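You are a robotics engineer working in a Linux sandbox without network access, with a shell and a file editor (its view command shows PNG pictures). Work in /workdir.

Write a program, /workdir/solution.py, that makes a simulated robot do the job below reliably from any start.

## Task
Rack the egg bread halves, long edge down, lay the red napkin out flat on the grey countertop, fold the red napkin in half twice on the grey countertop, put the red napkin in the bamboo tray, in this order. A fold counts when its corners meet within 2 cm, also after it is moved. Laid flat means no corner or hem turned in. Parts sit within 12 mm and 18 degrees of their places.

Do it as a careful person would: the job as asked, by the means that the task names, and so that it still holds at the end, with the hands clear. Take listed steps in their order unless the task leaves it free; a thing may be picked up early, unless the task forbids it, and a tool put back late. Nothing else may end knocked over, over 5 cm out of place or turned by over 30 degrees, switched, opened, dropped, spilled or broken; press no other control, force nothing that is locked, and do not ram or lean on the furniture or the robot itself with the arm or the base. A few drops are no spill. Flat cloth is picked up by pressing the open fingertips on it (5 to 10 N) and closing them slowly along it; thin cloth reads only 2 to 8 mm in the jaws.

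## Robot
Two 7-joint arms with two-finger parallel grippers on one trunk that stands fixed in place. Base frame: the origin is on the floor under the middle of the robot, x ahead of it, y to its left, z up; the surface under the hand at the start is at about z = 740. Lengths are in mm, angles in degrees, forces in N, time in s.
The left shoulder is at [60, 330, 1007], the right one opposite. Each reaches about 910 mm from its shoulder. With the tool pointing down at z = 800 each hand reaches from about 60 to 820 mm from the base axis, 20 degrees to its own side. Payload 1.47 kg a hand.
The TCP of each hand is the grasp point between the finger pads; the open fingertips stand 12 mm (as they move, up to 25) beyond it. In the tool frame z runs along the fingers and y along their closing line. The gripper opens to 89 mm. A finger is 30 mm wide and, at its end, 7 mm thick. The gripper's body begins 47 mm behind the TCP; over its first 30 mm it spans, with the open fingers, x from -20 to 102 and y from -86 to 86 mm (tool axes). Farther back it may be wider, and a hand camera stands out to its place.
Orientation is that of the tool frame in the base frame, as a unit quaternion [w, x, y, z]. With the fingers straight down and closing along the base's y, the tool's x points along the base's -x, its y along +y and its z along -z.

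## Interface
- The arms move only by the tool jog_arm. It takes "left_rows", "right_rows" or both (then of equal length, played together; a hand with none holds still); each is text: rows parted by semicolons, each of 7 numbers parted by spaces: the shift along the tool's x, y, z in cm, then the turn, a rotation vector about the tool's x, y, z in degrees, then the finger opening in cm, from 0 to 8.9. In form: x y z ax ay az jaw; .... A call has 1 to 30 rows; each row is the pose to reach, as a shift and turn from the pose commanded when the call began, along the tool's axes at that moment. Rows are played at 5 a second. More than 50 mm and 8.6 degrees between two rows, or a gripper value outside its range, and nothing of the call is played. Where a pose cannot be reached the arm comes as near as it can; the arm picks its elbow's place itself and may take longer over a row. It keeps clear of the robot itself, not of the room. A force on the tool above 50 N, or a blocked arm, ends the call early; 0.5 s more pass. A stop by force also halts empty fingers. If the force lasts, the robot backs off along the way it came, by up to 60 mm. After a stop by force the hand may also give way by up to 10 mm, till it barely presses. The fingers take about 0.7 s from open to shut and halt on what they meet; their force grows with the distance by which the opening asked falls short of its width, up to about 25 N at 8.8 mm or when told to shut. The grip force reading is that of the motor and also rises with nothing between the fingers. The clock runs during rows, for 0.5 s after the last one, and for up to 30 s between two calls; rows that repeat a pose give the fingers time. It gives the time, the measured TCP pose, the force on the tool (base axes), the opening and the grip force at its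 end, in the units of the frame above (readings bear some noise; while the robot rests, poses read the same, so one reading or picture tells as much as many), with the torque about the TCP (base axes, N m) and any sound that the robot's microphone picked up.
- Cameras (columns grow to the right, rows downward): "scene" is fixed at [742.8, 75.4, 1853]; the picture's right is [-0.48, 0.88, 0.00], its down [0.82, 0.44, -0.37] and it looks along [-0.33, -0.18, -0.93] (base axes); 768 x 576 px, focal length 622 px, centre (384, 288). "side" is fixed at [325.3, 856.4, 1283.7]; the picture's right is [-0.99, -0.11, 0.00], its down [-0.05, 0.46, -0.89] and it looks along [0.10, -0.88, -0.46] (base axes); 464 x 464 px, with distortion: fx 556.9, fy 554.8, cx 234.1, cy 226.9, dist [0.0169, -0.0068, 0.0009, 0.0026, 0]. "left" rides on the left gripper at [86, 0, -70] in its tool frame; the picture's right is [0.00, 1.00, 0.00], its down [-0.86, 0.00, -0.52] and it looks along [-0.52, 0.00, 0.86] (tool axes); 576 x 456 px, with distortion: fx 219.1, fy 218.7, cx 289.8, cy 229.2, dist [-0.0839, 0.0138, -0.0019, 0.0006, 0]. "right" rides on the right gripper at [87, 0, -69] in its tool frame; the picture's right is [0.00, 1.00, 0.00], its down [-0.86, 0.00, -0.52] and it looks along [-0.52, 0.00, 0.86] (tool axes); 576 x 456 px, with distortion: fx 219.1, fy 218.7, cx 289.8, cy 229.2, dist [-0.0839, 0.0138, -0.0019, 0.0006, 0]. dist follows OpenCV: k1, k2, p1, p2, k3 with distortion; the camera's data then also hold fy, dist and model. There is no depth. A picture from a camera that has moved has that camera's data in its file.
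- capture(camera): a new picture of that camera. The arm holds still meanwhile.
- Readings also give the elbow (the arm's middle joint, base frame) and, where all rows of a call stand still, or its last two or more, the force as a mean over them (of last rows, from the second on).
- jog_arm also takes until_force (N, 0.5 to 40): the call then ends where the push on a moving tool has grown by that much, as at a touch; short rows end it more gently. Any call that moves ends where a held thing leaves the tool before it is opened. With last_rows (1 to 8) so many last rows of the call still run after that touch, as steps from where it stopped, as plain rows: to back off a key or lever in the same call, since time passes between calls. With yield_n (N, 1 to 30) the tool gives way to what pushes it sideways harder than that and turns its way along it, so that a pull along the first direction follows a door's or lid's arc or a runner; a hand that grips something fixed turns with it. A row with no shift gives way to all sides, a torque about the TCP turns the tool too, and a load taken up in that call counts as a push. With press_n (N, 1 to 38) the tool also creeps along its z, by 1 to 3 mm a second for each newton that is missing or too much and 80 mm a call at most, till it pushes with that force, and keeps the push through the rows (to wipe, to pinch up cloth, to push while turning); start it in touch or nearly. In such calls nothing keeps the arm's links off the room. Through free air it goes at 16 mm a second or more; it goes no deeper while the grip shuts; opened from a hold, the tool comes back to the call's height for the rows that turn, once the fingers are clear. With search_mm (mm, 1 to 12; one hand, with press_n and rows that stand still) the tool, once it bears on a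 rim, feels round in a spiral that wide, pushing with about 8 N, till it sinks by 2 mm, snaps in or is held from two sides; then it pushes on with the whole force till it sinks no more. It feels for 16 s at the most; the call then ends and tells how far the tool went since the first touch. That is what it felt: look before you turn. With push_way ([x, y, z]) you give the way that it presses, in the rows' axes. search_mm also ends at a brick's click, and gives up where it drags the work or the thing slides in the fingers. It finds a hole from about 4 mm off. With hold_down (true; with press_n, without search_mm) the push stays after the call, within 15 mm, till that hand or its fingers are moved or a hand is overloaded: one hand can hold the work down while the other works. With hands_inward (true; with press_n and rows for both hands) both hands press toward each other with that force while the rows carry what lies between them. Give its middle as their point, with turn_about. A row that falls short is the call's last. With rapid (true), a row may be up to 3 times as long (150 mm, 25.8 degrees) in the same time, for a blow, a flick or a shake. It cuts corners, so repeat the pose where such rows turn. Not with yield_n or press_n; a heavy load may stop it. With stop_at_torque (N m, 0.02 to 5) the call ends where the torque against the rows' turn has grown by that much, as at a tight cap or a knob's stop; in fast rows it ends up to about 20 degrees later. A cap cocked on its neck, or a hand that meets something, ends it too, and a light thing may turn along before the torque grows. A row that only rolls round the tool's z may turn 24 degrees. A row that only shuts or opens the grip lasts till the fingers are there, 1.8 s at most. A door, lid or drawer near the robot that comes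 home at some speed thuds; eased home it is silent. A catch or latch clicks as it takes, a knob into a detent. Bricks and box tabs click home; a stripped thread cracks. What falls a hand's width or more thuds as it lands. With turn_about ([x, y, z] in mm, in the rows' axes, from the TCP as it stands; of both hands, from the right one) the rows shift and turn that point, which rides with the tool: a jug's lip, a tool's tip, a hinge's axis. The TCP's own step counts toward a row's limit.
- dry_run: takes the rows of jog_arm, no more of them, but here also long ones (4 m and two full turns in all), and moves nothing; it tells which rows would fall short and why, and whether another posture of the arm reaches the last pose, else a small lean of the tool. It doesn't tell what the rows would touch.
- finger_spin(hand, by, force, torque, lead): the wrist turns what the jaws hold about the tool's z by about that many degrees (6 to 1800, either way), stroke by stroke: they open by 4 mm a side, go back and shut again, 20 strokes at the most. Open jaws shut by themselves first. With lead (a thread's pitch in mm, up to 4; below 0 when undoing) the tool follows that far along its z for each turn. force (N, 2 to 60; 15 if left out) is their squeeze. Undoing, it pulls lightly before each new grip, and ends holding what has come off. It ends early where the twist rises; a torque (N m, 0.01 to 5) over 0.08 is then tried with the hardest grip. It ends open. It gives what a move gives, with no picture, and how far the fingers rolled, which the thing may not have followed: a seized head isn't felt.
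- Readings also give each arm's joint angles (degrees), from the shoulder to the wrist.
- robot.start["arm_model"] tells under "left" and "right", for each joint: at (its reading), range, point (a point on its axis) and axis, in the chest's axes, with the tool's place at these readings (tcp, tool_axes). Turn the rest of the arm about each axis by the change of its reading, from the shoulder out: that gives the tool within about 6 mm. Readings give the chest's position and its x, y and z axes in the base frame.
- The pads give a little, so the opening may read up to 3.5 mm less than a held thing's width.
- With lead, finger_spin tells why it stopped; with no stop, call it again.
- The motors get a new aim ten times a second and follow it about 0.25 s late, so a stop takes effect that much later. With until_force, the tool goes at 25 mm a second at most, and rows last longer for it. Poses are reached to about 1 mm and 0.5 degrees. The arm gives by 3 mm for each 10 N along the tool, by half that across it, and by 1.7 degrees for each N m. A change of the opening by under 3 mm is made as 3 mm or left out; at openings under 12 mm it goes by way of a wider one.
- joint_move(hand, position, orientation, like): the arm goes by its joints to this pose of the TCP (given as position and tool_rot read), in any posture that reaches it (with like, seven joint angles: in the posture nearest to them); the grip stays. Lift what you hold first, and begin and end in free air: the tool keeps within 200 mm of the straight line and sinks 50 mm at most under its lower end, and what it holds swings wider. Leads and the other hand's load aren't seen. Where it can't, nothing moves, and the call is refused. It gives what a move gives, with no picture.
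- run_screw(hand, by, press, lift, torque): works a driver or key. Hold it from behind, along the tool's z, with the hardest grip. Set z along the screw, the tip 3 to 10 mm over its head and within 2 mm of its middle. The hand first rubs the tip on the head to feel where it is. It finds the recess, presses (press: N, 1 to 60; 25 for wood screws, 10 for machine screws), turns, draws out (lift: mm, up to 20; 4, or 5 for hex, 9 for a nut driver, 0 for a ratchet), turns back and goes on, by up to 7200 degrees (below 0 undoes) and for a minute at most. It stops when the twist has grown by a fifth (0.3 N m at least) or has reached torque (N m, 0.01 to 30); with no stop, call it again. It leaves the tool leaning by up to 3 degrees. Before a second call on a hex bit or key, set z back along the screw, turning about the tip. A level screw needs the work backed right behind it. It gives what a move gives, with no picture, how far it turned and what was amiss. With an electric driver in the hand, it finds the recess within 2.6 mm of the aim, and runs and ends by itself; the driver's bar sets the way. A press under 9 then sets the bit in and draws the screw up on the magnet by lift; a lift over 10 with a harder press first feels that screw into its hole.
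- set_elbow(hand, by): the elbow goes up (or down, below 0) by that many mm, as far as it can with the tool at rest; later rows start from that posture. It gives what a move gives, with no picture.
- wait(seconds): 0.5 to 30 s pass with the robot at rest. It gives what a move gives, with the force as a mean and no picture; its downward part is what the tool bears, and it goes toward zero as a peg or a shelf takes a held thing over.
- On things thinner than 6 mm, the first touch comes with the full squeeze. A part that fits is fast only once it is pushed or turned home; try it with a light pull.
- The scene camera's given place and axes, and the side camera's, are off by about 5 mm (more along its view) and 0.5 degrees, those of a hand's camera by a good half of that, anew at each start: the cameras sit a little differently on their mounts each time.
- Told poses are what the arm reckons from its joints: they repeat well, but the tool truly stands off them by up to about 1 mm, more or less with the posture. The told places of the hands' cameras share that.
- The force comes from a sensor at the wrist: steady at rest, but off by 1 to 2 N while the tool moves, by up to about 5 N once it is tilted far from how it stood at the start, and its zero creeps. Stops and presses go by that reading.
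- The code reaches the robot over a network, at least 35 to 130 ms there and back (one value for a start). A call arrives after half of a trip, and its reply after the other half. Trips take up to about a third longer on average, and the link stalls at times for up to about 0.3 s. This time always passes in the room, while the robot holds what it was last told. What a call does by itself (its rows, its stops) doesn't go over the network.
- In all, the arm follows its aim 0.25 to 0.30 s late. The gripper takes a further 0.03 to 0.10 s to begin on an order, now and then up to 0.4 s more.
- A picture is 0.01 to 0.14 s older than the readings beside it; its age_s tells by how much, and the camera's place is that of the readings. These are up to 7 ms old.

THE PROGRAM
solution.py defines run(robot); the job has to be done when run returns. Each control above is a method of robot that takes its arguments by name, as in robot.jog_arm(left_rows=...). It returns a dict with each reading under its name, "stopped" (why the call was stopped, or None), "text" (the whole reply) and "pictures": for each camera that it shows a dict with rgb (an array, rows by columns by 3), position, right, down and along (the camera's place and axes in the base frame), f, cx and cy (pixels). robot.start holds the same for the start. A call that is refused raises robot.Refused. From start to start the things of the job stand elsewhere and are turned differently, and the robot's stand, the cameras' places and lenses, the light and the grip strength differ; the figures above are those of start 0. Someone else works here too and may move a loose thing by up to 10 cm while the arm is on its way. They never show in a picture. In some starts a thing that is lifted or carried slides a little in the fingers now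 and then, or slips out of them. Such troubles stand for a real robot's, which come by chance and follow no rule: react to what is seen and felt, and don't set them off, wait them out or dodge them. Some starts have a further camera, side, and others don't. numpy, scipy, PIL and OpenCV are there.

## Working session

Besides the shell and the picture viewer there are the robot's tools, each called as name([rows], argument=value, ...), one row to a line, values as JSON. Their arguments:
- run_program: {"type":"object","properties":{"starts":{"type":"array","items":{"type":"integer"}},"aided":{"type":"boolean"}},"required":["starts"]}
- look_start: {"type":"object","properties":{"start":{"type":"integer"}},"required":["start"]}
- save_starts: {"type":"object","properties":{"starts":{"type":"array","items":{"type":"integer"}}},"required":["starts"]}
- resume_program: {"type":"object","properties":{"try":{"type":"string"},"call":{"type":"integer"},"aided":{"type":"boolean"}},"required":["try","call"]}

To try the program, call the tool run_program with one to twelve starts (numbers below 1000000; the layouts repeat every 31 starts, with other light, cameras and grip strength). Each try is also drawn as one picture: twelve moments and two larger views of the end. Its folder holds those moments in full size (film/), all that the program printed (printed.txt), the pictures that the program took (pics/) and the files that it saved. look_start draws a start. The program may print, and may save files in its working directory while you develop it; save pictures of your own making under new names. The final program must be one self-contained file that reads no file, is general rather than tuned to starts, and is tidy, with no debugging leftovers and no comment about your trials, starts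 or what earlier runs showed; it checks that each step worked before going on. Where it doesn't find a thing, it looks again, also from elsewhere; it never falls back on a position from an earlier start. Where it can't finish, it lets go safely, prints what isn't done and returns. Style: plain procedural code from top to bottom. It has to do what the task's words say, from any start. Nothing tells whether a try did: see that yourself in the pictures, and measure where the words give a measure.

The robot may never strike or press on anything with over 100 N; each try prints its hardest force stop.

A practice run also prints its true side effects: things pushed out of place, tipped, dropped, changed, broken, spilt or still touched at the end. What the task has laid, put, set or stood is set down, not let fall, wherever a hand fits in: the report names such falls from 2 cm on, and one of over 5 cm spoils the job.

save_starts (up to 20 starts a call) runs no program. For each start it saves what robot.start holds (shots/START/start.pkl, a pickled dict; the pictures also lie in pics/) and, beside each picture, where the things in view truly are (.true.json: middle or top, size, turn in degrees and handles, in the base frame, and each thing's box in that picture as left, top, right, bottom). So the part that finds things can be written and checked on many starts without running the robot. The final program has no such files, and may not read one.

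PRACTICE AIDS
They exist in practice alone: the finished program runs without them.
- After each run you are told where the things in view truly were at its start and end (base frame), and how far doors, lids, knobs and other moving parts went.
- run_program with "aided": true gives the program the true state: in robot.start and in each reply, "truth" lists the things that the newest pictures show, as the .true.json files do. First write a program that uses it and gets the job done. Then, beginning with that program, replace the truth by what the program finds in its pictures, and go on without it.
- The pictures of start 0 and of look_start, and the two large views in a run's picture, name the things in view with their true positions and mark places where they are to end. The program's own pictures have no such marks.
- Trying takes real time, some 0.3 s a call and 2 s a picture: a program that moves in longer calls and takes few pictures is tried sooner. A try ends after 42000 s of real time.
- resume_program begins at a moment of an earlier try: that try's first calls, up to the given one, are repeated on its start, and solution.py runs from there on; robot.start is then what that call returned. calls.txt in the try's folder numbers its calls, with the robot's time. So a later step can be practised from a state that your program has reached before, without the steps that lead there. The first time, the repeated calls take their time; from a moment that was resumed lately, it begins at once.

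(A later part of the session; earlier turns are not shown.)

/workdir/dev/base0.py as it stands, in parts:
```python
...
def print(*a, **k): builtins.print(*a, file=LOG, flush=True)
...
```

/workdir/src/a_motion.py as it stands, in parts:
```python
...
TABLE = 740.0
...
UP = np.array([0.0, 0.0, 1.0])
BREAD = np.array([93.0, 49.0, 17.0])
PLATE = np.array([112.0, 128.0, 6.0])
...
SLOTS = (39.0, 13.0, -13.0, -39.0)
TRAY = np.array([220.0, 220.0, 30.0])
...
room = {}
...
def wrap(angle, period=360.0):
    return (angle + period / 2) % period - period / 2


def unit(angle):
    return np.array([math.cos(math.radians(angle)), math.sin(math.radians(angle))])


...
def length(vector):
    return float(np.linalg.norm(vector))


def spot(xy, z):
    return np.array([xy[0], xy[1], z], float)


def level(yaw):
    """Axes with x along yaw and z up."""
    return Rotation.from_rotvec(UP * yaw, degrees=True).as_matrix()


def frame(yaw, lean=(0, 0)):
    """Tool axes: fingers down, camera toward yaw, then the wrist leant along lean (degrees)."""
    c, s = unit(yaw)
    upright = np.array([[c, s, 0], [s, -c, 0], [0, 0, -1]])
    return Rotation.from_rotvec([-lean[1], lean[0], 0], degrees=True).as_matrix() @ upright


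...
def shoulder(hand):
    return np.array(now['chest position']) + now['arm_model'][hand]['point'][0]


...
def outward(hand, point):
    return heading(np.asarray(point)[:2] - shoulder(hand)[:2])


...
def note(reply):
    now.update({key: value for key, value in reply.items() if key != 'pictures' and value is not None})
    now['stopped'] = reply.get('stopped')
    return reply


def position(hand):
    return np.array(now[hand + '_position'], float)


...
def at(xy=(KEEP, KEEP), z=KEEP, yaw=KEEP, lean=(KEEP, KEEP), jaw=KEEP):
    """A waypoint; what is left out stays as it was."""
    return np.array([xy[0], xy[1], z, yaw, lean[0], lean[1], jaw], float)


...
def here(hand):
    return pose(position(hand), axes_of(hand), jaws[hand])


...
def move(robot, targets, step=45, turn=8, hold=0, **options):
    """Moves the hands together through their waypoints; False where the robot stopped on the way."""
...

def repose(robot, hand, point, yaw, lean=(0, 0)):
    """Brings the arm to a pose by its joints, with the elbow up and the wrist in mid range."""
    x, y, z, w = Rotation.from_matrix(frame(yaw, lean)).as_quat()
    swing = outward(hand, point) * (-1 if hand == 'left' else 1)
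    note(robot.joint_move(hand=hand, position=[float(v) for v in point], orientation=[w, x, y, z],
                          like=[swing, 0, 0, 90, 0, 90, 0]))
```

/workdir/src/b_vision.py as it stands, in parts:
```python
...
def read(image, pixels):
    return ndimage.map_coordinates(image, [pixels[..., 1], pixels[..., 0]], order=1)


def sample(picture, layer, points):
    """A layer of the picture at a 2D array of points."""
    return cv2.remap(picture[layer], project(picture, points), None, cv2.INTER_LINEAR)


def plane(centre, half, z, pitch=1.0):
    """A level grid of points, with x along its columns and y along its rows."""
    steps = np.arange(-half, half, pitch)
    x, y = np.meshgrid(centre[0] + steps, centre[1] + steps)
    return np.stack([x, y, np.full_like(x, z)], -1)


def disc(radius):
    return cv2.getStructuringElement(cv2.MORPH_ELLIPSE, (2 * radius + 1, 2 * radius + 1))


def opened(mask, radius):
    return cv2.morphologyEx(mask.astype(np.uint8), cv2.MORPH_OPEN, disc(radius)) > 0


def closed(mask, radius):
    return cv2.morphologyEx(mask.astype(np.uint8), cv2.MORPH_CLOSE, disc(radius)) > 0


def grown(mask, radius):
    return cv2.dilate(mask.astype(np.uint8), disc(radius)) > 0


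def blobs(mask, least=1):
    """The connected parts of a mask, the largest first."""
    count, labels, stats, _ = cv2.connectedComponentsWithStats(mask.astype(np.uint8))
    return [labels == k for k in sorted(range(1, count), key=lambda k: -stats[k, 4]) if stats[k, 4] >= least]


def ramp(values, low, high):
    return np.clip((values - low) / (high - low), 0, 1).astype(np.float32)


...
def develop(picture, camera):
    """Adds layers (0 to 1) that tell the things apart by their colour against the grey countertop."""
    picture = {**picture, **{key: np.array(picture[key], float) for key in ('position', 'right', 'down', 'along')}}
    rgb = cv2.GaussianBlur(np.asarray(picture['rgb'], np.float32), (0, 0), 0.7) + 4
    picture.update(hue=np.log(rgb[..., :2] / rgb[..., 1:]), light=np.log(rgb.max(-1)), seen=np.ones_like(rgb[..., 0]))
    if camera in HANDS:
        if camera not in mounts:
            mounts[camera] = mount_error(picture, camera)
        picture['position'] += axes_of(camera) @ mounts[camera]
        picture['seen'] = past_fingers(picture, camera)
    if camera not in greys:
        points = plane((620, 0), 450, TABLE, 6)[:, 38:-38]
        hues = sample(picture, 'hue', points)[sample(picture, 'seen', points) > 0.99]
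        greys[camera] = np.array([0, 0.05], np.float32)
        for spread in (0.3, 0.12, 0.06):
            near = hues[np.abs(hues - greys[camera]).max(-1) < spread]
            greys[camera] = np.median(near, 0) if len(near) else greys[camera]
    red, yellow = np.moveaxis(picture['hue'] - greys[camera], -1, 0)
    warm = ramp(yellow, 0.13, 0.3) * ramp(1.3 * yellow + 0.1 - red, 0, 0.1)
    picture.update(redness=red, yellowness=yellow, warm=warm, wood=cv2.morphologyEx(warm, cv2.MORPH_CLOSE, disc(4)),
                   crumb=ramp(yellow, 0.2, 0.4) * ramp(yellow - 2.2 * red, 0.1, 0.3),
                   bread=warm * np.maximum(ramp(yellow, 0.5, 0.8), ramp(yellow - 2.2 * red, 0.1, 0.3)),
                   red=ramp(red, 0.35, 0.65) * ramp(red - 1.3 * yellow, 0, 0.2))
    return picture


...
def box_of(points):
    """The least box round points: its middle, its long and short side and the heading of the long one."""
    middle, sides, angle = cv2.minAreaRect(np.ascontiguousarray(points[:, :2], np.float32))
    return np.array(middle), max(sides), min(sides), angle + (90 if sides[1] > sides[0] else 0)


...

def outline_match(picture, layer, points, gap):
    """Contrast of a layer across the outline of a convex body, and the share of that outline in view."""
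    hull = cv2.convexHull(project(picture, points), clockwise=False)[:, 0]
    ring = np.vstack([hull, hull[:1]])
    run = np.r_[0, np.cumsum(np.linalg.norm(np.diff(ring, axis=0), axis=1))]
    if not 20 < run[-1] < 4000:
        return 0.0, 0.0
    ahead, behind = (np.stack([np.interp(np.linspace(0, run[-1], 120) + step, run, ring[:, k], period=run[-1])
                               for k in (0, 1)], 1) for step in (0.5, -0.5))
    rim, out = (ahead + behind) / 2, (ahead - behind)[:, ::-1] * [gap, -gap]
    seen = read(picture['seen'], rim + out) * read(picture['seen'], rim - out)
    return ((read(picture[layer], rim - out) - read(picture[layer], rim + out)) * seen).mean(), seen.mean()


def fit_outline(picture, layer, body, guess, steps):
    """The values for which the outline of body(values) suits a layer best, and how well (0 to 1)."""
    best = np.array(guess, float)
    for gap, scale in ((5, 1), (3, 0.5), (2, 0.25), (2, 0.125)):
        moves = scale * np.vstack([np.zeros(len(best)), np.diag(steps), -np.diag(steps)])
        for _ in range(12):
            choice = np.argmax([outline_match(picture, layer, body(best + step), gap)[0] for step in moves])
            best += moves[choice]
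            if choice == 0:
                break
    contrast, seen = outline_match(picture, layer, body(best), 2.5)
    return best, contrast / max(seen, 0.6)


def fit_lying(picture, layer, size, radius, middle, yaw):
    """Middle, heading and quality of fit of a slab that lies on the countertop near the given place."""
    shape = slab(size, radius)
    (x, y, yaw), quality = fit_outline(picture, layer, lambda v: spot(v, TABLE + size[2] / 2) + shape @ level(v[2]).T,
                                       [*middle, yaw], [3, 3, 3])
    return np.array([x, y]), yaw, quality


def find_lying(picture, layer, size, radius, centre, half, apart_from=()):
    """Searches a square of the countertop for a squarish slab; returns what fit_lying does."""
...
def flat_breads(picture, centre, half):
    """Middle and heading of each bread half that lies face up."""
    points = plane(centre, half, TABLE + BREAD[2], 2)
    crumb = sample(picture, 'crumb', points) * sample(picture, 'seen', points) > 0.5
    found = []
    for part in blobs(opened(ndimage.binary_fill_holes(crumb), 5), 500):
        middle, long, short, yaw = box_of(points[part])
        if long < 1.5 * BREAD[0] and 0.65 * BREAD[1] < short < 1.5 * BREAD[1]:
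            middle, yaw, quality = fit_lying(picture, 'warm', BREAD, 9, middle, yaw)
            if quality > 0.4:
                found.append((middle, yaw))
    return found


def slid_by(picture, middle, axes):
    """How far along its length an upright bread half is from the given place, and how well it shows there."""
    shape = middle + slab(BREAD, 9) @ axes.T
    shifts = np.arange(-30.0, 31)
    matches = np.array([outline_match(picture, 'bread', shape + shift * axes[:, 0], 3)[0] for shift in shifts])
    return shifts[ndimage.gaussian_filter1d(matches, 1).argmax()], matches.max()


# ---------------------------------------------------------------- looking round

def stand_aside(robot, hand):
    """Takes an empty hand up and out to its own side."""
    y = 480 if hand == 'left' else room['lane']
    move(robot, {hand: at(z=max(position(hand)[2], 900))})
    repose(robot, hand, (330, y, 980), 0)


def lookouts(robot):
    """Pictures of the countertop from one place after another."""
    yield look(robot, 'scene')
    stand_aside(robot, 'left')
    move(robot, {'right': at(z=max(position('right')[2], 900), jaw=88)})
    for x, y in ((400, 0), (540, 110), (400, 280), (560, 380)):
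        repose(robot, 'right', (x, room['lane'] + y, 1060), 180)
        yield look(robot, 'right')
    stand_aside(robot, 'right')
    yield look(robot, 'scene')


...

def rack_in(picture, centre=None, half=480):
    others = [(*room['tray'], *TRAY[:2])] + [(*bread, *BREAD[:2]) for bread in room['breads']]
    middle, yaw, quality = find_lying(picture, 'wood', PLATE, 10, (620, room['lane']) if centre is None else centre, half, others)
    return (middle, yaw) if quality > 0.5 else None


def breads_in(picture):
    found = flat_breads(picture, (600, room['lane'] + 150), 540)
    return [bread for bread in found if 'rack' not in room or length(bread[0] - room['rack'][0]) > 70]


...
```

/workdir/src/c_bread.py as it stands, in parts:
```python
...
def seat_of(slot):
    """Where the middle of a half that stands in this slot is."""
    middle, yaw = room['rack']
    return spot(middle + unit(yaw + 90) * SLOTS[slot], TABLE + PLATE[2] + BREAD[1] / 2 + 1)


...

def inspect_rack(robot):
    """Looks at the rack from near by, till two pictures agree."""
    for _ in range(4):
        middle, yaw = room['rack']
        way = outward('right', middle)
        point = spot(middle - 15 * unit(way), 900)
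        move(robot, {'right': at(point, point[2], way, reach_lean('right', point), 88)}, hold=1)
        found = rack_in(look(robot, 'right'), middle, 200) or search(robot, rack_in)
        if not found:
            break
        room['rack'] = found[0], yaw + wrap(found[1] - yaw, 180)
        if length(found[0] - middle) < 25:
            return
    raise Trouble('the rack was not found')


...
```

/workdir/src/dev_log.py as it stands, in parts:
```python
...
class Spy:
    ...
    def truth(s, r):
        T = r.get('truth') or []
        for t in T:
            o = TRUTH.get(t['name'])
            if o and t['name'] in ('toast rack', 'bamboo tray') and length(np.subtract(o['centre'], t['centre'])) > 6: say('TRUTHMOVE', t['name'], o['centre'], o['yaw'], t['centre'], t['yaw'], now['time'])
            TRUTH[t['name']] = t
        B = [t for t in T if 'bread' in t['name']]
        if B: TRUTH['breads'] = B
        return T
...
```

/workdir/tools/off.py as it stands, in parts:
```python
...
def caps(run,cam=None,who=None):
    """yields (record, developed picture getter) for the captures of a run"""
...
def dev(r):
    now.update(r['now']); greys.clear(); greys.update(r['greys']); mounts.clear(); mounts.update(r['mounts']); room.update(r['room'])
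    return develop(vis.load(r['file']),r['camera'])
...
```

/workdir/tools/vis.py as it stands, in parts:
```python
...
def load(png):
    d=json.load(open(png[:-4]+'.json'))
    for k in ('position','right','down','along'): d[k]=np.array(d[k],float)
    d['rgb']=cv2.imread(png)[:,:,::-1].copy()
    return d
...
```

```bash
cd /workdir; for n in 1 6 7 10 15 18 19 20 25 27 29 30; do grep STOP runs/025_start$n/log.txt | grep -v "changed by as" | sed -E 's/^[0-9]+ [0-9]+s t=([0-9.]+) ([a-z_]+) .*\|r (\[[^]]*\] y[-0-9]+ l[-0-9,]+).*STOP stopped in row [0-9]+ /'$n' \1 \2 \3 /' | cut -c1-130 | head -4; done; cat > /tmp/t1.py <<'E'
exec(open('/workdir/tools/off.py').read())
for n in (6,18,27):
    for r in caps(f'025_start{n}','right')[:12]:
        N=r['now']; print(n,r['who'][:8],np.round(N['right_position']).astype(int).tolist(),np.round(N['right_elbow']).astype(int).tolist(),np.round(N['right_joint angles']).astype(int).tolist(), round(r['room']['wall']))
s=pickle.load(open('/workdir/shots/0/start.pkl','rb')); m=s['arm_model']['right']; print(m)
E
python3 /tmp/t1.py | sed 's/, /,/g'
```

```text
1 26.7 pick_bread [324,-234,866] y99 l-0,-1 (right hand): the held thing left the tool; the commanded pose is now the
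1 191.6 pass_to_left [574,-355,879] y77 l0,-9 (right hand): the held thing left the tool; the commanded pose is now the
6 117.9 pass_to_left [431,-104,908] y90 l-0,-30 (right hand): the arm was blocked (forearm on something outside); the com
6 119.3 take_upright [425,-102,911] y91 l1,-28 (right hand): the arm was blocked (forearm on something outside); the com
6 138.5 pass_to_left [428,-103,909] y91 l0,-29 (right hand): the arm was blocked (forearm on something outside); the com
6 139.8 take_upright [424,-101,911] y92 l1,-28 (right hand): the arm was blocked (forearm on something outside); the com
99 666s t=164.2 lookouts joi hand=right |r [439,-168,866] y117 l20,3 F[0.4,-0.3,-0.1] j87.6/0.1 q7=-82 STOP stopped (right hand): 
15 180.9 pass_to_left [470,-179,894] y75 l0,-19 (right hand): the arm was blocked (forearm on something outside); the com
15 204.4 pass_to_left [434,-92,889] y87 l0,-29 (right hand): the arm was blocked (forearm on something outside); the co
15 210.8 pass_to_left [429,-88,893] y88 l0,-28 (right hand): the arm was blocked (forearm on something outside); the com
18 111.5 pass_to_left [438,-142,886] y72 l0,-25 (right hand): the arm was blocked (forearm on something outside); the co
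18 117.1 pass_to_left [439,-148,900] y72 l0,-25 (right hand): the arm was blocked (forearm on something outside); the com
18 119.1 take_upright [435,-144,906] y76 l0,-24 (right hand): the arm was blocked (forearm on something outside); the com
18 193.8 pass_to_left [477,-159,879] y89 l0,-14 (right hand): the arm was blocked (forearm on something outside); the com
19 24.1 pick_bread [268,-274,840] y105 l1,1 (right hand): the arm was blocked (forearm on something outside); the com
19 32.4 pick_bread [251,-272,839] y105 l0,1 (right hand): the arm was blocked (forearm on something outside); the com
19 229.2 pass_to_left [482,-233,882] y83 l-0,-17 (right hand): the arm was blocked (forearm on something outside); the com
19 248.0 pass_to_left [448,-204,882] y88 l-0,-19 (right hand): the arm was blocked (forearm on something outside); the com
27 200.7 take_upright [427,-301,925] y91 l1,-56 (right hand): the arm was blocked (forearm on something outside); the co
29 62.1 pick_bread [521,-176,865] y82 l-0,0 (right hand): the held thing left the tool; the commanded pose is now the
29 237.8 pass_to_left [413,-100,884] y65 l-0,-23 (right hand): the arm was blocked (forearm on something outside); the co
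162 989s t=255.2 lookouts joi hand=right |r [414,-101,902] y64 l-0,-24 F[-0.4,0.1,-0.1] j87.6/0.1 q7=-35 STOP stopped (right hand)
29 265.5 pick_bread [500,-140,967] y127 l-0,0 (right hand): the arm was blocked (forearm on something outside); the com
6 inspect_ [675,-312,900] [257,-321,1230] [3,31,-2,85,1,64,-1] -481
6 pick_bre [305,-170,841] [-8,-343,1297] [21,-23,13,162,8,41,-42] -481
6 take_upr [430,-123,955] [47,-346,1304] [27,-14,-10,138,35,51,-94] -481
6 stand_in [661,-332,867] [254,-274,1226] [23,34,-29,92,18,58,49] -481
6 rack_bre [660,-330,885] [249,-277,1231] [23,32,-29,91,17,61,49] -481
6 pick_bre [406,-146,841] [93,-313,1302] [32,-3,-4,143,0,39,-78] -481
6 take_upr [430,-124,956] [48,-354,1303] [32,-14,-15,139,33,50,-93] -481
6 stand_in [679,-310,866] [268,-254,1206] [28,39,-35,86,24,62,48] -481
6 rack_bre [681,-308,890] [264,-255,1211] [28,38,-36,83,24,66,50] -481
6 pick_bre [285,-12,840] [84,-301,1302] [66,-3,-12,143,-1,40,34] -481
6 take_upr [425,-102,911] [89,-380,1299] [75,-14,-52,142,25,39,-86] -481
6 pick_bre [604,-144,840] [201,-165,1211] [60,40,-51,99,36,59,-102] -481
18 inspect_ [758,-316,900] [314,-324,1162] [2,48,-1,58,1,70,0] -526
18 pick_bre [303,-147,840] [0,-334,1299] [20,-21,19,160,10,41,-69] -526
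18 take_upr [430,-170,955] [35,-346,1303] [18,-16,-8,140,34,55,-99] -526
18 stand_in [736,-316,865] [313,-302,1161] [9,49,-14,63,11,70,-89] -526
18 rack_bre [734,-318,884] [310,-305,1167] [8,48,-13,62,10,72,-88] -526
18 pick_bre [380,-179,842] [63,-335,1305] [32,-10,-6,151,-2,39,-57] -526
18 take_upr [430,-170,955] [38,-373,1301] [36,-18,-25,140,28,52,-95] -526
18 stand_in [760,-319,866] [334,-292,1117] [13,59,-29,48,25,78,-93] -526
18 rack_bre [761,-320,888] [337,-298,1112] [12,60,-30,42,26,83,-93] -526
18 pick_bre [498,-158,840] [112,-170,1252] [89,30,-72,125,37,51,52] -526
18 take_upr [435,-144,906] [96,-423,1287] [83,-22,-64,142,5,40,-61] -526
18 pick_bre [594,-205,840] [195,-170,1218] [62,39,-58,106,39,58,-102] -526
27 inspect_ [836,-501,902] [324,-384,1134] [-11,55,-3,55,3,44,-1] -635
27 pick_bre [447,-185,839] [115,-312,1299] [0,1,21,139,-1,40,-66] -635
27 take_upr [430,-300,940] [87,-341,1303] [-20,-5,-2,135,47,78,46] -635
27 stand_in [807,-510,866] [329,-394,1116] [-15,58,10,51,-24,56,-133] -635
27 rack_bre [812,-519,885] [332,-396,1107] [-16,60,10,44,-23,60,-137] -635
27 pick_bre [500,-292,841] [141,-316,1293] [18,6,-13,133,2,42,86] -635
27 take_upr [431,-305,934] [108,-352,1300] [4,0,-29,134,49,82,41] -635
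27 stand_in [824,-495,865] [337,-347,1114] [0,59,-16,54,-4,48,-138] -635
27 rack_bre [827,-496,886] [336,-351,1118] [-2,58,-15,51,-5,50,-138] -635
27 pick_bre [593,-241,841] [205,-239,1250] [43,27,-37,110,20,50,2] -635
27 take_upr [430,-309,928] [147,-332,1292] [30,9,-60,132,56,92,-147] -635
27 stand_in [842,-476,864] [348,-270,1050] [21,78,-71,52,57,53,24] -635
{'at': [-58.14,-14.6,41.36,117.2,9.97,74.05,159.62],'range': [[-175.0,175.0],[-116.0,118.0],[-175.0,175.0],[-3.0,181.0],[-175.0,175.0],[-95.0,178.0],[-175.0,175.0]],'point': [[60.0,-330.0,0.0],[60.0,-330.0,0.0],[21.0,-267.3,283.5],[70.6,-281.3,293.5],[403.5,-391.2,273.0],[403.5,-391.2,273.0],[474.8,-417.8,176.1]],'axis': [[0.0,0.0,1.0],[0.8493,0.5279,0.0],[-0.1331,0.2141,0.9677],[0.2999,0.9393,-0.1666],[0.901,-0.3363,-0.274],[0.3496,0.9369,0.0],[0.0008,-0.0003,-1.0]],'slides': [False,False,False,False,False,False,False],'tcp': [474.9,-417.9,26.3],'tool_axes': [[-1.0,0.0014,-0.0008],[0.0014,1.0,-0.0003],[0.0008,-0.0003,-1.0]]}
```

```bash
cd /workdir; grep -B2 -A2 -m1 "left the tool" runs/025_start1/log.txt | cut -c1-250; grep -B2 -A2 -m1 "left the tool" runs/025_start29/log.txt | cut -c1-200; for n in 6 7 27 30; do grep -B2 -m1 REFUSED runs/025_start$n/log.txt | cut -c1-150; done; grep -m2 -A3 "pick_bread.*y-\?[0-9]* l-[23]" runs/025_start29/log.txt | cut -c1-150;  grep "draw_nearer" runs/025_start29/log.txt | head -8 | cut -c1-150; grep -A8 -m1 "lost 1 True" runs/025_start1/log.txt | cut -c1-150
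```

```text
10 81s t=23.3 pick_bread jog until_force=5 |r [324,-234,766] y99 l-0,-0 F[0.0,-0.3,-0.1] j64.4/0.2 q7=-80
11 88s t=25.3 grip jog  |r [324,-234,766] y99 l-0,-0 F[0.0,-0.3,0.2] j49.3/10.6 q7=-80
12 95s t=26.7 pick_bread jog  |r [324,-234,866] y99 l-0,-1 F[0.3,-0.1,0.0] j45.2/0.1 q7=-81 STOP stopped in row 4 (right hand): the held thing left the tool; the commanded pose is now the
13 98s t=28.0 pick_bread jog  |r [324,-234,866] y99 l0,-0 F[0.2,-0.3,0.0] j64.4/0.1 q7=-81
14 100s t=28.9 pick_bread jog  |r [324,-234,840] y99 l0,-0 F[0.1,-0.3,-0.3] j64.4/0.0 q7=-81
36 223s t=59.6 pick_bread jog until_force=5 |r [523,-176,766] y82 l0,0 F[-0.3,0.2,0.4] j64.4/0.0 q7=-68
37 226s t=60.8 grip jog  |r [522,-176,766] y82 l-0,0 F[-0.2,0.1,0.2] j49.2/13.8 q7=-68
38 232s t=62.1 pick_bread jog  |r [521,-176,865] y82 l-0,0 F[0.1,-0.2,0.0] j45.2/0.1 q7=-65 STOP stopped in row 4 (right hand): the held thing left the tool; the commanded pose is now the
39 236s t=63.3 pick_bread jog  |r [521,-176,865] y82 l-0,0 F[-0.4,-0.2,0.0] j64.4/0.1 q7=-65
40 238s t=64.1 pick_bread jog  |r [522,-176,841] y82 l-0,0 F[-0.2,0.2,0.3] j64.4/0.0 q7=-66
123 734s t=198.1 lookouts joi hand=right |r [400,29,1060] y180 l-0,-0 F[0.6,-0.7,0.4] j88.0/0.0 q7=-107
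124 736s t=None lookouts cap camera=right nap [[436,42,741],[382,112,741],[465,225,741],[607,-10,741]] 0.38
REFUSED joint_move it found no way there; nothing moved
59 389s t=None lookouts cap camera=scene nap [[488,-86,741],[437,0,755],[553,21,741],[614,-151,741]] 0.33
60 395s t=102.5 stand_aside jog  |l [430,-128,905] y90 l-1,60 F[1.0,0.5,2.0] j17.2/10.3 q7=48
REFUSED joint_move it found no way there; nothing moved
104 816s t=None lookouts cap camera=scene nap [[583,-95,741],[569,-81,758],[579,60,741],[735,-115,741]] 0.31
105 822s t=205.7 stand_aside jog  |l [434,-191,904] y69 l0,60 F[2.4,1.0,-0.1] j17.2/13.3 q7=36
REFUSED joint_move it found no way there; nothing moved
180 1268s t=None lookouts cap camera=scene nap [[544,-32,741],[471,6,743],[544,157,741],[692,-24,741]] 0.37
181 1275s t=302.8 stand_aside jog  |l [430,-139,906] y90 l-0,60 F[0.2,1.1,0.1] j17.2/9.5 q7=50
REFUSED joint_move it found no way there; nothing moved
137 827s t=211.8 pick_bread jog  |r [788,-92,838] y-31 l-36,-12 F[-0.1,0.2,0.0] j63.6/0.2 q7=34
138 829s t=None pick_bread cap camera=right nap [[563,2,740],[502,58,752],[596,180,741],[695,-21,741]] 0.31
139 833s t=213.2 pick_bread jog  |r [795,-104,831] y-32 l-46,-14 F[-0.2,-0.1,-0.1] j63.6/0.1 q7=27
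140 835s t=None pick_bread cap camera=right nap [[563,2,740],[502,58,752],[596,180,741],[695,-21,741]] 0.31
--
193 1192s t=314.8 pick_bread jog  |r [787,-92,839] y-30 l-36,-12 F[0.0,0.0,0.0] j64.8/0.0 q7=36
194 1193s t=None pick_bread cap camera=right
195 1197s t=316.3 pick_bread jog  |r [794,-106,831] y-31 l-46,-14 F[-0.1,0.2,-0.2] j64.8/0.1 q7=30
196 1199s t=None pick_bread cap camera=right
131 789s t=200.1 draw_nearer jog  |r [905,-76,798] y17 l-56,-17 F[-0.3,0.1,0.2] j40.0/0.1 q7=-8
132 794s t=201.1 draw_nearer jog until_force=5 |r [903,-77,787] y17 l-55,-17 F[0.2,-0.1,0.1] j39.6/0.0 q7=-3
133 805s t=204.7 draw_nearer jog  |r [740,-125,787] y17 l-55,-17 F[-0.1,0.0,0.1] j39.6/0.0 q7=-3
134 809s t=206.1 draw_nearer jog  |r [747,-123,826] y17 l-55,-17 F[-0.2,0.1,-0.3] j39.6/0.1 q7=-3
141 845s t=216.4 draw_nearer jog  |r [904,-76,797] y17 l-56,-17 F[0.1,0.1,0.2] j39.6/0.0 q7=1
142 848s t=217.3 draw_nearer jog until_force=5 |r [903,-76,791] y17 l-56,-17 F[-0.4,0.1,-0.3] j39.6/0.1 q7=1
143 858s t=220.9 draw_nearer jog  |r [740,-125,791] y17 l-56,-17 F[-0.1,0.2,-0.2] j39.6/0.1 q7=-0
144 861s t=222.1 draw_nearer jog  |r [748,-123,826] y17 l-55,-17 F[-0.1,0.2,-0.1] j39.6/0.0 q7=-0
##   lost 1 True 64.4 36.5 None
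126 783s t=None lookouts cap camera=scene nap [[536,-14,741],[471,-16,756],[493,132,741],[649,20,741]] 0.32
127 787s t=200.9 rack_breads jog  |l [430,66,990] y-0 l0,60 F[0.8,1.3,-1.3] j36.5/0.0 q7=-31
128 790s t=201.9 pick_bread jog  |r [656,-290,840] y-59 l-0,0 F[0.2,0.0,-0.4] j64.4/0.1 q7=44
129 792s t=None pick_bread cap camera=right nap [[536,-14,741],[471,-16,756],[493,132,741],[649,20,741]] 0.32
##   lost 1 True 64.4 36.5 None
130 794s t=None lookouts cap camera=scene nap [[536,-14,741],[471,-16,756],[493,132,741],[649,20,741]] 0.32
131 799s t=203.6 rack_breads jog  |l [430,66,990] y-0 l0,60 F[0.6,1.1,-1.5] j36.5/0.1 q7=-31
132 802s t=204.7 pick_bread jog  |r [665,-303,840] y-62 l-0,-0 F[-0.1,-0.2,-0.1] j64.4/0.0 q7=46
```

```bash
cd /workdir; grep -m2 "draw_nearer.*until" runs/025_start29/log.txt | cut -c100-220; python3 - <<'E'
s=open('/workdir/src/b_vision.py').read()
s=s.replace("""warm=warm, wood=cv2.morphologyEx(warm, cv2.MORPH_CLOSE, disc(4)),""","""warm=warm, rack=cv2.morphologyEx(np.maximum(tan, rails), cv2.MORPH_CLOSE, disc(2)),""")
s=s.replace("""    picture.update(redness=red""","""    tan = ramp(red + yellow, 0.14, 0.34) * ramp(2 * yellow + 0.1 - red, 0, 0.1)
    rails = ramp(cv2.morphologyEx(picture['light'], cv2.MORPH_TOPHAT, disc(7)), 0.1, 0.3) * grown(tan > 0.7, 12)
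    picture.update(redness=red""")
s=s.replace("""def outline_match(picture, layer, points, gap):
    \"\"\"Contrast of a layer across the outline of a convex body, and the share of that outline in view.\"\"\"""","""def outline_match(picture, layer, points, gap):
    \"\"\"Contrast of a layer across the outline of a convex body, and the share of that outline in view.\"\"\"
    view = picture['no bread' if layer == 'rack' else 'seen']""")
s=s.replace("seen = read(picture['seen'], rim + out) * read(picture['seen'], rim - out)","seen = read(view, rim + out) * read(view, rim - out)")
s=s.replace("""                   red=ramp(red, 0.35, 0.65) * ramp(red - 1.3 * yellow, 0, 0.2))
""","""                   red=ramp(red, 0.35, 0.65) * ramp(red - 1.3 * yellow, 0, 0.2))
    picture['no bread'] = picture['seen'] * ~closed(opened(picture['bread'] > 0.7, 3), 8)
""")
s=s.replace("for gap, scale in ((5, 1), (3, 0.5), (2, 0.25), (2, 0.125)):","for gap, scale in ((8, 1), (4, 0.5), (2.5, 0.25), (2, 0.125)):")
s=s.replace("return best, contrast / max(seen, 0.6)","return best, contrast / max(seen, 0.35)")
s=s.replace("find_lying(picture, 'wood'","find_lying(picture, 'rack'")
open('/workdir/src/b_vision.py','w').write(s)
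E
cat > /tmp/t1.py <<'E'
exec(open('/workdir/tools/off.py').read())
rng=np.random.default_rng(0); res={}; bad=[]
for n in (1,6,7,10,15,18,19,20,25,27,29,30):
    seen=set()
    for r in caps(f'025_start{n}','right'):
        if r['who'] not in ('inspect_rack','stand_in','rack_breads'): continue
        t=[t for t in r['truth'] if t['name']=='toast rack']
        if not t: continue
        t=t[0]; k=sum(1 for b in r['truth'] if 'bread' in b['name'] and length(np.subtract(b['centre'],t['centre']))<50)
        if (r['who'],k) in seen: continue
        seen.add((r['who'],k)); p=dev(r)
        E=lambda c,y:[*((c-t['centre'][:2])@level(t['yaw'])[:2,:2]),wrap(y-t['yaw'],180)]
        c,y,q=fit_lying(p,'rack',PLATE,10,t['centre'][:2]+rng.normal(0,2,2),t['yaw']+rng.normal(0,1))
        c2,y2,q2=find_lying(p,'rack',PLATE,10,np.array(t['centre'][:2])+rng.normal(0,30,2),200,[(*room['tray'],220,220)]+[(*b,93,49) for b in room['breads']])
        c3,y3,q3=fit_lying(p,'rack',PLATE,10,t['centre'][:2]+unit(rng.uniform(0,360))*rng.uniform(25,100),t['yaw'])
        res.setdefault((r['who'],k),[]).append([*E(c,y),q,*E(c2,y2),q2,q3*(length(c3-t['centre'][:2])>5)])
for k in sorted(res):
    a=np.array(res[k]); print(k,len(a),'track',np.abs(a[:,:3]).max(0).round(1),'q',a[:,3].min().round(2),'| find',np.abs(a[:,4:7]).max(0).round(1),'bad',(np.abs(a[:,4:7]).max(1)>4).sum(),'q',a[:,7].min().round(2),'wrong q',a[:,8].max().round(2))
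E
python3 /tmp/t1.py
```

```text
0.0 q7=-3
/0.1 q7=1
('inspect_rack', 0) 12 track [2.6 3.3 0.6] q 0.72 | find [2.6 3.4 0.6] bad 0 q 0.72 wrong q 0.36
('inspect_rack', 1) 1 track [1.8 1.1 0.3] q 0.88 | find [1.8 0.6 0.2] bad 0 q 0.88 wrong q 0.01
('inspect_rack', 2) 5 track [1.7 2.7 1.4] q 0.87 | find [ 3.7 29.5  1.4] bad 1 q 0.28 wrong q 0.41
('inspect_rack', 3) 2 track [3.  1.9 0.3] q 0.88 | find [ 2.5 17.   0.6] bad 1 q 0.53 wrong q 0.06
('rack_breads', 1) 12 track [3.  2.  1.2] q 0.74 | find [3.2 2.1 1.4] bad 0 q 0.74 wrong q 0.39
('rack_breads', 2) 11 track [2.7 2.  1.3] q 0.79 | find [2.4 1.9 1. ] bad 0 q 0.79 wrong q 0.42
('rack_breads', 3) 5 track [2.9 2.1 0.8] q 0.86 | find [4.4 2.  1.4] bad 1 q 0.8 wrong q 0.22
('rack_breads', 4) 2 track [2.3 4.  1.8] q 0.89 | find [2.3 3.9 1.8] bad 0 q 0.89 wrong q 0.09
('stand_in', 0) 12 track [2.3 1.9 1.3] q 0.79 | find [2.1 1.8 1.1] bad 0 q 0.78 wrong q 0.59
('stand_in', 1) 12 track [2.6 2.2 1.2] q 0.76 | find [2.5 2.1 1. ] bad 0 q 0.76 wrong q 0.49
('stand_in', 2) 10 track [5.4 2.3 3.4] q 0.76 | find [3.4 3.3 1.8] bad 0 q 0.87 wrong q 0.21
('stand_in', 3) 3 track [2.  1.7 1.1] q 0.96 | find [1.9 1.7 1. ] bad 0 q 0.96 wrong q 0.63
```

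```bash
cd /workdir; python3 - <<'E'
s=open('/workdir/src/a_motion.py').read()
a=s.index("def repose")
s=s[:a]+'''def repose(robot, hand, target):
    """Brings the arm to a waypoint by its joints, with the elbow up; the grip stays."""
    target = np.where(np.isnan(target), here(hand), target)
    x, y, z, w = Rotation.from_matrix(frame(target[3], target[4:6])).as_quat()
    side = 1 if hand == 'left' else -1
    swing = outward(hand, target)
    stretch = length(target[:2] + 4 * target[4:6] - shoulder(hand)[:2])
    like = [-side * swing, (stretch - 440) / 7, 0, min(200 - stretch / 6, 160), 0, 60, side * wrap(target[3] - swing)]
    try:
        note(robot.joint_move(hand=hand, position=target[:3].tolist(), orientation=[w, x, y, z], like=[float(v) for v in like]))
    except robot.Refused:
        return move(robot, {hand: target})
    return length(position(hand) - target[:3]) < 12
'''
open('/workdir/src/a_motion.py','w').write(s)

s=open('/workdir/src/b_vision.py').read()
a=s.index("def slid_by"); b=s.index("# ---------------------------------------------------------------- looking round")
s=s[:a]+'''def stray_breads(picture, centre, half):
    """Middle and heading of each patch that has the colour of bread, however it lies."""
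    points = plane(centre, half, TABLE + 25, 2)
    bread = sample(picture, 'bread', points) * sample(picture, 'seen', points) > 0.5
    boxes = [box_of(points[part]) for part in blobs(opened(closed(bread, 2), 3), 250)]
    return [(middle, yaw) for middle, long, _, yaw in boxes if long < 2 * BREAD[0]]


def slot_offset(picture, seat):
    """How far the half that stands at this seat is off along its slot; None if no half shows there."""
    along = spot(unit(room['rack'][1]), 0)
    away = -np.sign((picture['position'] - seat) @ along)
    reach = np.arange(0.0, 80)
    line = seat + BREAD[1] / 2 * UP + away * reach[:, None] * along
    points = line + np.array([-3, 0, 3])[:, None, None] * np.cross(UP, along)
    warm = ndimage.grey_closing(sample(picture, 'warm', points).max(0), 13) > 0.5
    beyond = reach[np.argmin(warm)] - 42
    return away * beyond if beyond > -18 else None


'''+s[b:]
s=s.replace("    repose(robot, hand, (330, y, 980), 0)","    repose(robot, hand, at((360, y), 980, 0, (0, 0)))")
s=s.replace("repose(robot, 'right', (x, room['lane'] + y, 1060), 180)","repose(robot, 'right', at((x, room['lane'] + y), 1060, 180, (0, 0)))")
s=s.replace("""            middle, yaw, quality = fit_lying(picture, 'warm', BREAD, 9, middle, yaw)
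            if quality > 0.4:
                found.append((middle, yaw))""","""            for layer in ('warm', 'bread'):
                *place, quality = fit_lying(picture, layer, BREAD, 9, middle, yaw)
                if quality > 0.5:
                    found.append(place)
                    break""")
s=s.replace("""def rack_in(picture, centre=None, half=480):
    others = [(*room['tray'], *TRAY[:2])] + [(*bread, *BREAD[:2]) for bread in room['breads']]
    middle, yaw, quality = find_lying(picture, 'rack', PLATE, 10, (620, room['lane']) if centre is None else centre, half, others)
    return (middle, yaw) if quality > 0.5 else None
""","""def rack_in(picture, near=None):
    others = [(*room['tray'], *TRAY[:2])] + [(*bread, *BREAD[:2]) for bread in room['breads']]
    if near:
        fits = [find_lying(picture, 'rack', PLATE, 10, near[0], 200, others), fit_lying(picture, 'rack', PLATE, 10, *near)]
    else:
        fits = [find_lying(picture, 'rack', PLATE, 10, (620, room['lane']), 480, others)]
    middle, yaw, quality = max(fits, key=lambda fit: fit[2])
    return (middle, yaw) if quality > (0.62 if near else 0.5) else None
""")
s=s.replace("""def breads_in(picture):
    found = flat_breads(picture, (600, room['lane'] + 150), 540)
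    return [bread for bread in found if 'rack' not in room or length(bread[0] - room['rack'][0]) > 70]
""","""def loose(breads):
    return [bread for bread in breads if 'rack' not in room or length(bread[0] - room['rack'][0]) > 70]


def breads_in(picture):
    return loose(flat_breads(picture, (600, room['lane'] + 150), 540))


def strays_in(picture):
    found = loose(stray_breads(picture, (600, room['lane'] + 150), 540))
    return [bread for bread in found if bread[0][0] > room['front'] and bread[0][1] > room['wall']]
""")
open('/workdir/src/b_vision.py','w').write(s)
E
cat > /tmp/t1.py <<'E'
exec(open('/workdir/tools/off.py').read())
o=[];e=[];st=[]
for n in (1,6,7,10,15,18,19,20,25,27,29,30):
    k=0
    for r in caps(f'025_start{n}','right'):
        if r['who']=='lookouts' and k<9:
            p=dev(r); k=9; S=strays_in(p); B=[b['centre'] for b in r['truth'] if 'bread' in b['name']]
            st.append((n,[int(min(length(s[0]-b[:2]) for b in B)) for s in S],len(loose([(np.array(b[:2]),) for b in B]))))
        if r['who']!='rack_breads': continue
        t=[t for t in r['truth'] if t['name']=='toast rack'][0]; p=dev(r); yaw=room['rack'][1]+wrap(t['yaw']-room['rack'][1],180); room['rack']=(np.array(t['centre'][:2]),yaw)
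        P=position('right'); slot=int(np.argmin([abs((P[:2]-t['centre'][:2])@unit(yaw+90)-c) for c in SLOTS]))
        seat=seat_of(slot); b=min((b for b in r['truth'] if 'bread' in b['name']),key=lambda b:length(b['centre']-seat))
        v=slot_offset(p,seat); tr=(b['centre']-seat)[:2]@unit(yaw); sg=np.sign((p['position']-seat)[:2]@unit(yaw))
        o.append(None if v is None else int(round((v-tr)*-sg)))
        if slot<3: e.append(slot_offset(p,seat_of(slot+1)))
print(o); print(e); print(st)
E
python3 /tmp/t1.py
```

```text
[0, 0, 1, 2, 0, 2, 2, 2, -1, 0, -2, -1, -2, -2, 2, 2, 2, 1, 0, -3, -3, -1, -1, 4, -2, 3, -1, 1, None, None]
[None, None, None, None, np.float64(12.0), np.float64(-12.0), np.float64(-10.0), np.float64(-7.0), None, None, None, None, None, np.float64(-6.0), None, None, None, None, np.float64(-12.0), None, None, None, None, None, np.float64(13.0), None, None, None, None]
[(6, [24, 157, 198], 2), (10, [], 1), (15, [12], 2), (18, [19], 1), (19, [19], 2), (29, [6], 2)]
```

```bash
cd /workdir; python3 - <<'E'
s=open('/workdir/src/b_vision.py').read()
s=s.replace("""    warm = ndimage.grey_closing(sample(picture, 'warm', points).max(0), 13) > 0.5
    beyond = reach[np.argmin(warm)] - 42
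""","""    crust = ndimage.grey_closing((sample(picture, 'bread', points) * sample(picture, 'seen', points)).mean(0), 25) > 0.4
    beyond = reach[np.argmin(crust)] - 41
""")
s=s.replace("line = seat + BREAD[1] / 2 * UP + away * reach[:, None] * along\n    points = line + np.array([-3, 0, 3])","line = seat + BREAD[1] / 2 * UP + away * reach[:, None] * along\n    points = line + np.array([-4, 0, 4])")
s=s.replace("return [bread for bread in found if bread[0][0] > room['front'] and bread[0][1] > room['wall']]","return [(middle, yaw) for middle, yaw in found\n            if middle[0] > room['front'] and middle[1] > room['wall'] and np.abs(middle - room['tray'][0]).max() > 130]")
open('/workdir/src/b_vision.py','w').write(s)
E
python3 /tmp/t1.py
```

```text
[-1, -1, -12, -7, -1, 1, 1, None, -2, 0, -3, -2, -3, -7, 0, 0, 0, 0, -11, -5, -3, -3, -2, 1, -5, None, -2, 0, None, None]
[None, None, None, None, np.float64(17.0), None, None, None, None, None, None, None, None, np.float64(-4.0), None, None, None, None, np.float64(-10.0), None, None, None, None, None, None, None, None, None, None]
[(6, [24, 157], 2), (10, [], 1), (15, [12], 2), (18, [19], 1), (19, [19], 2), (29, [6], 2)]
```

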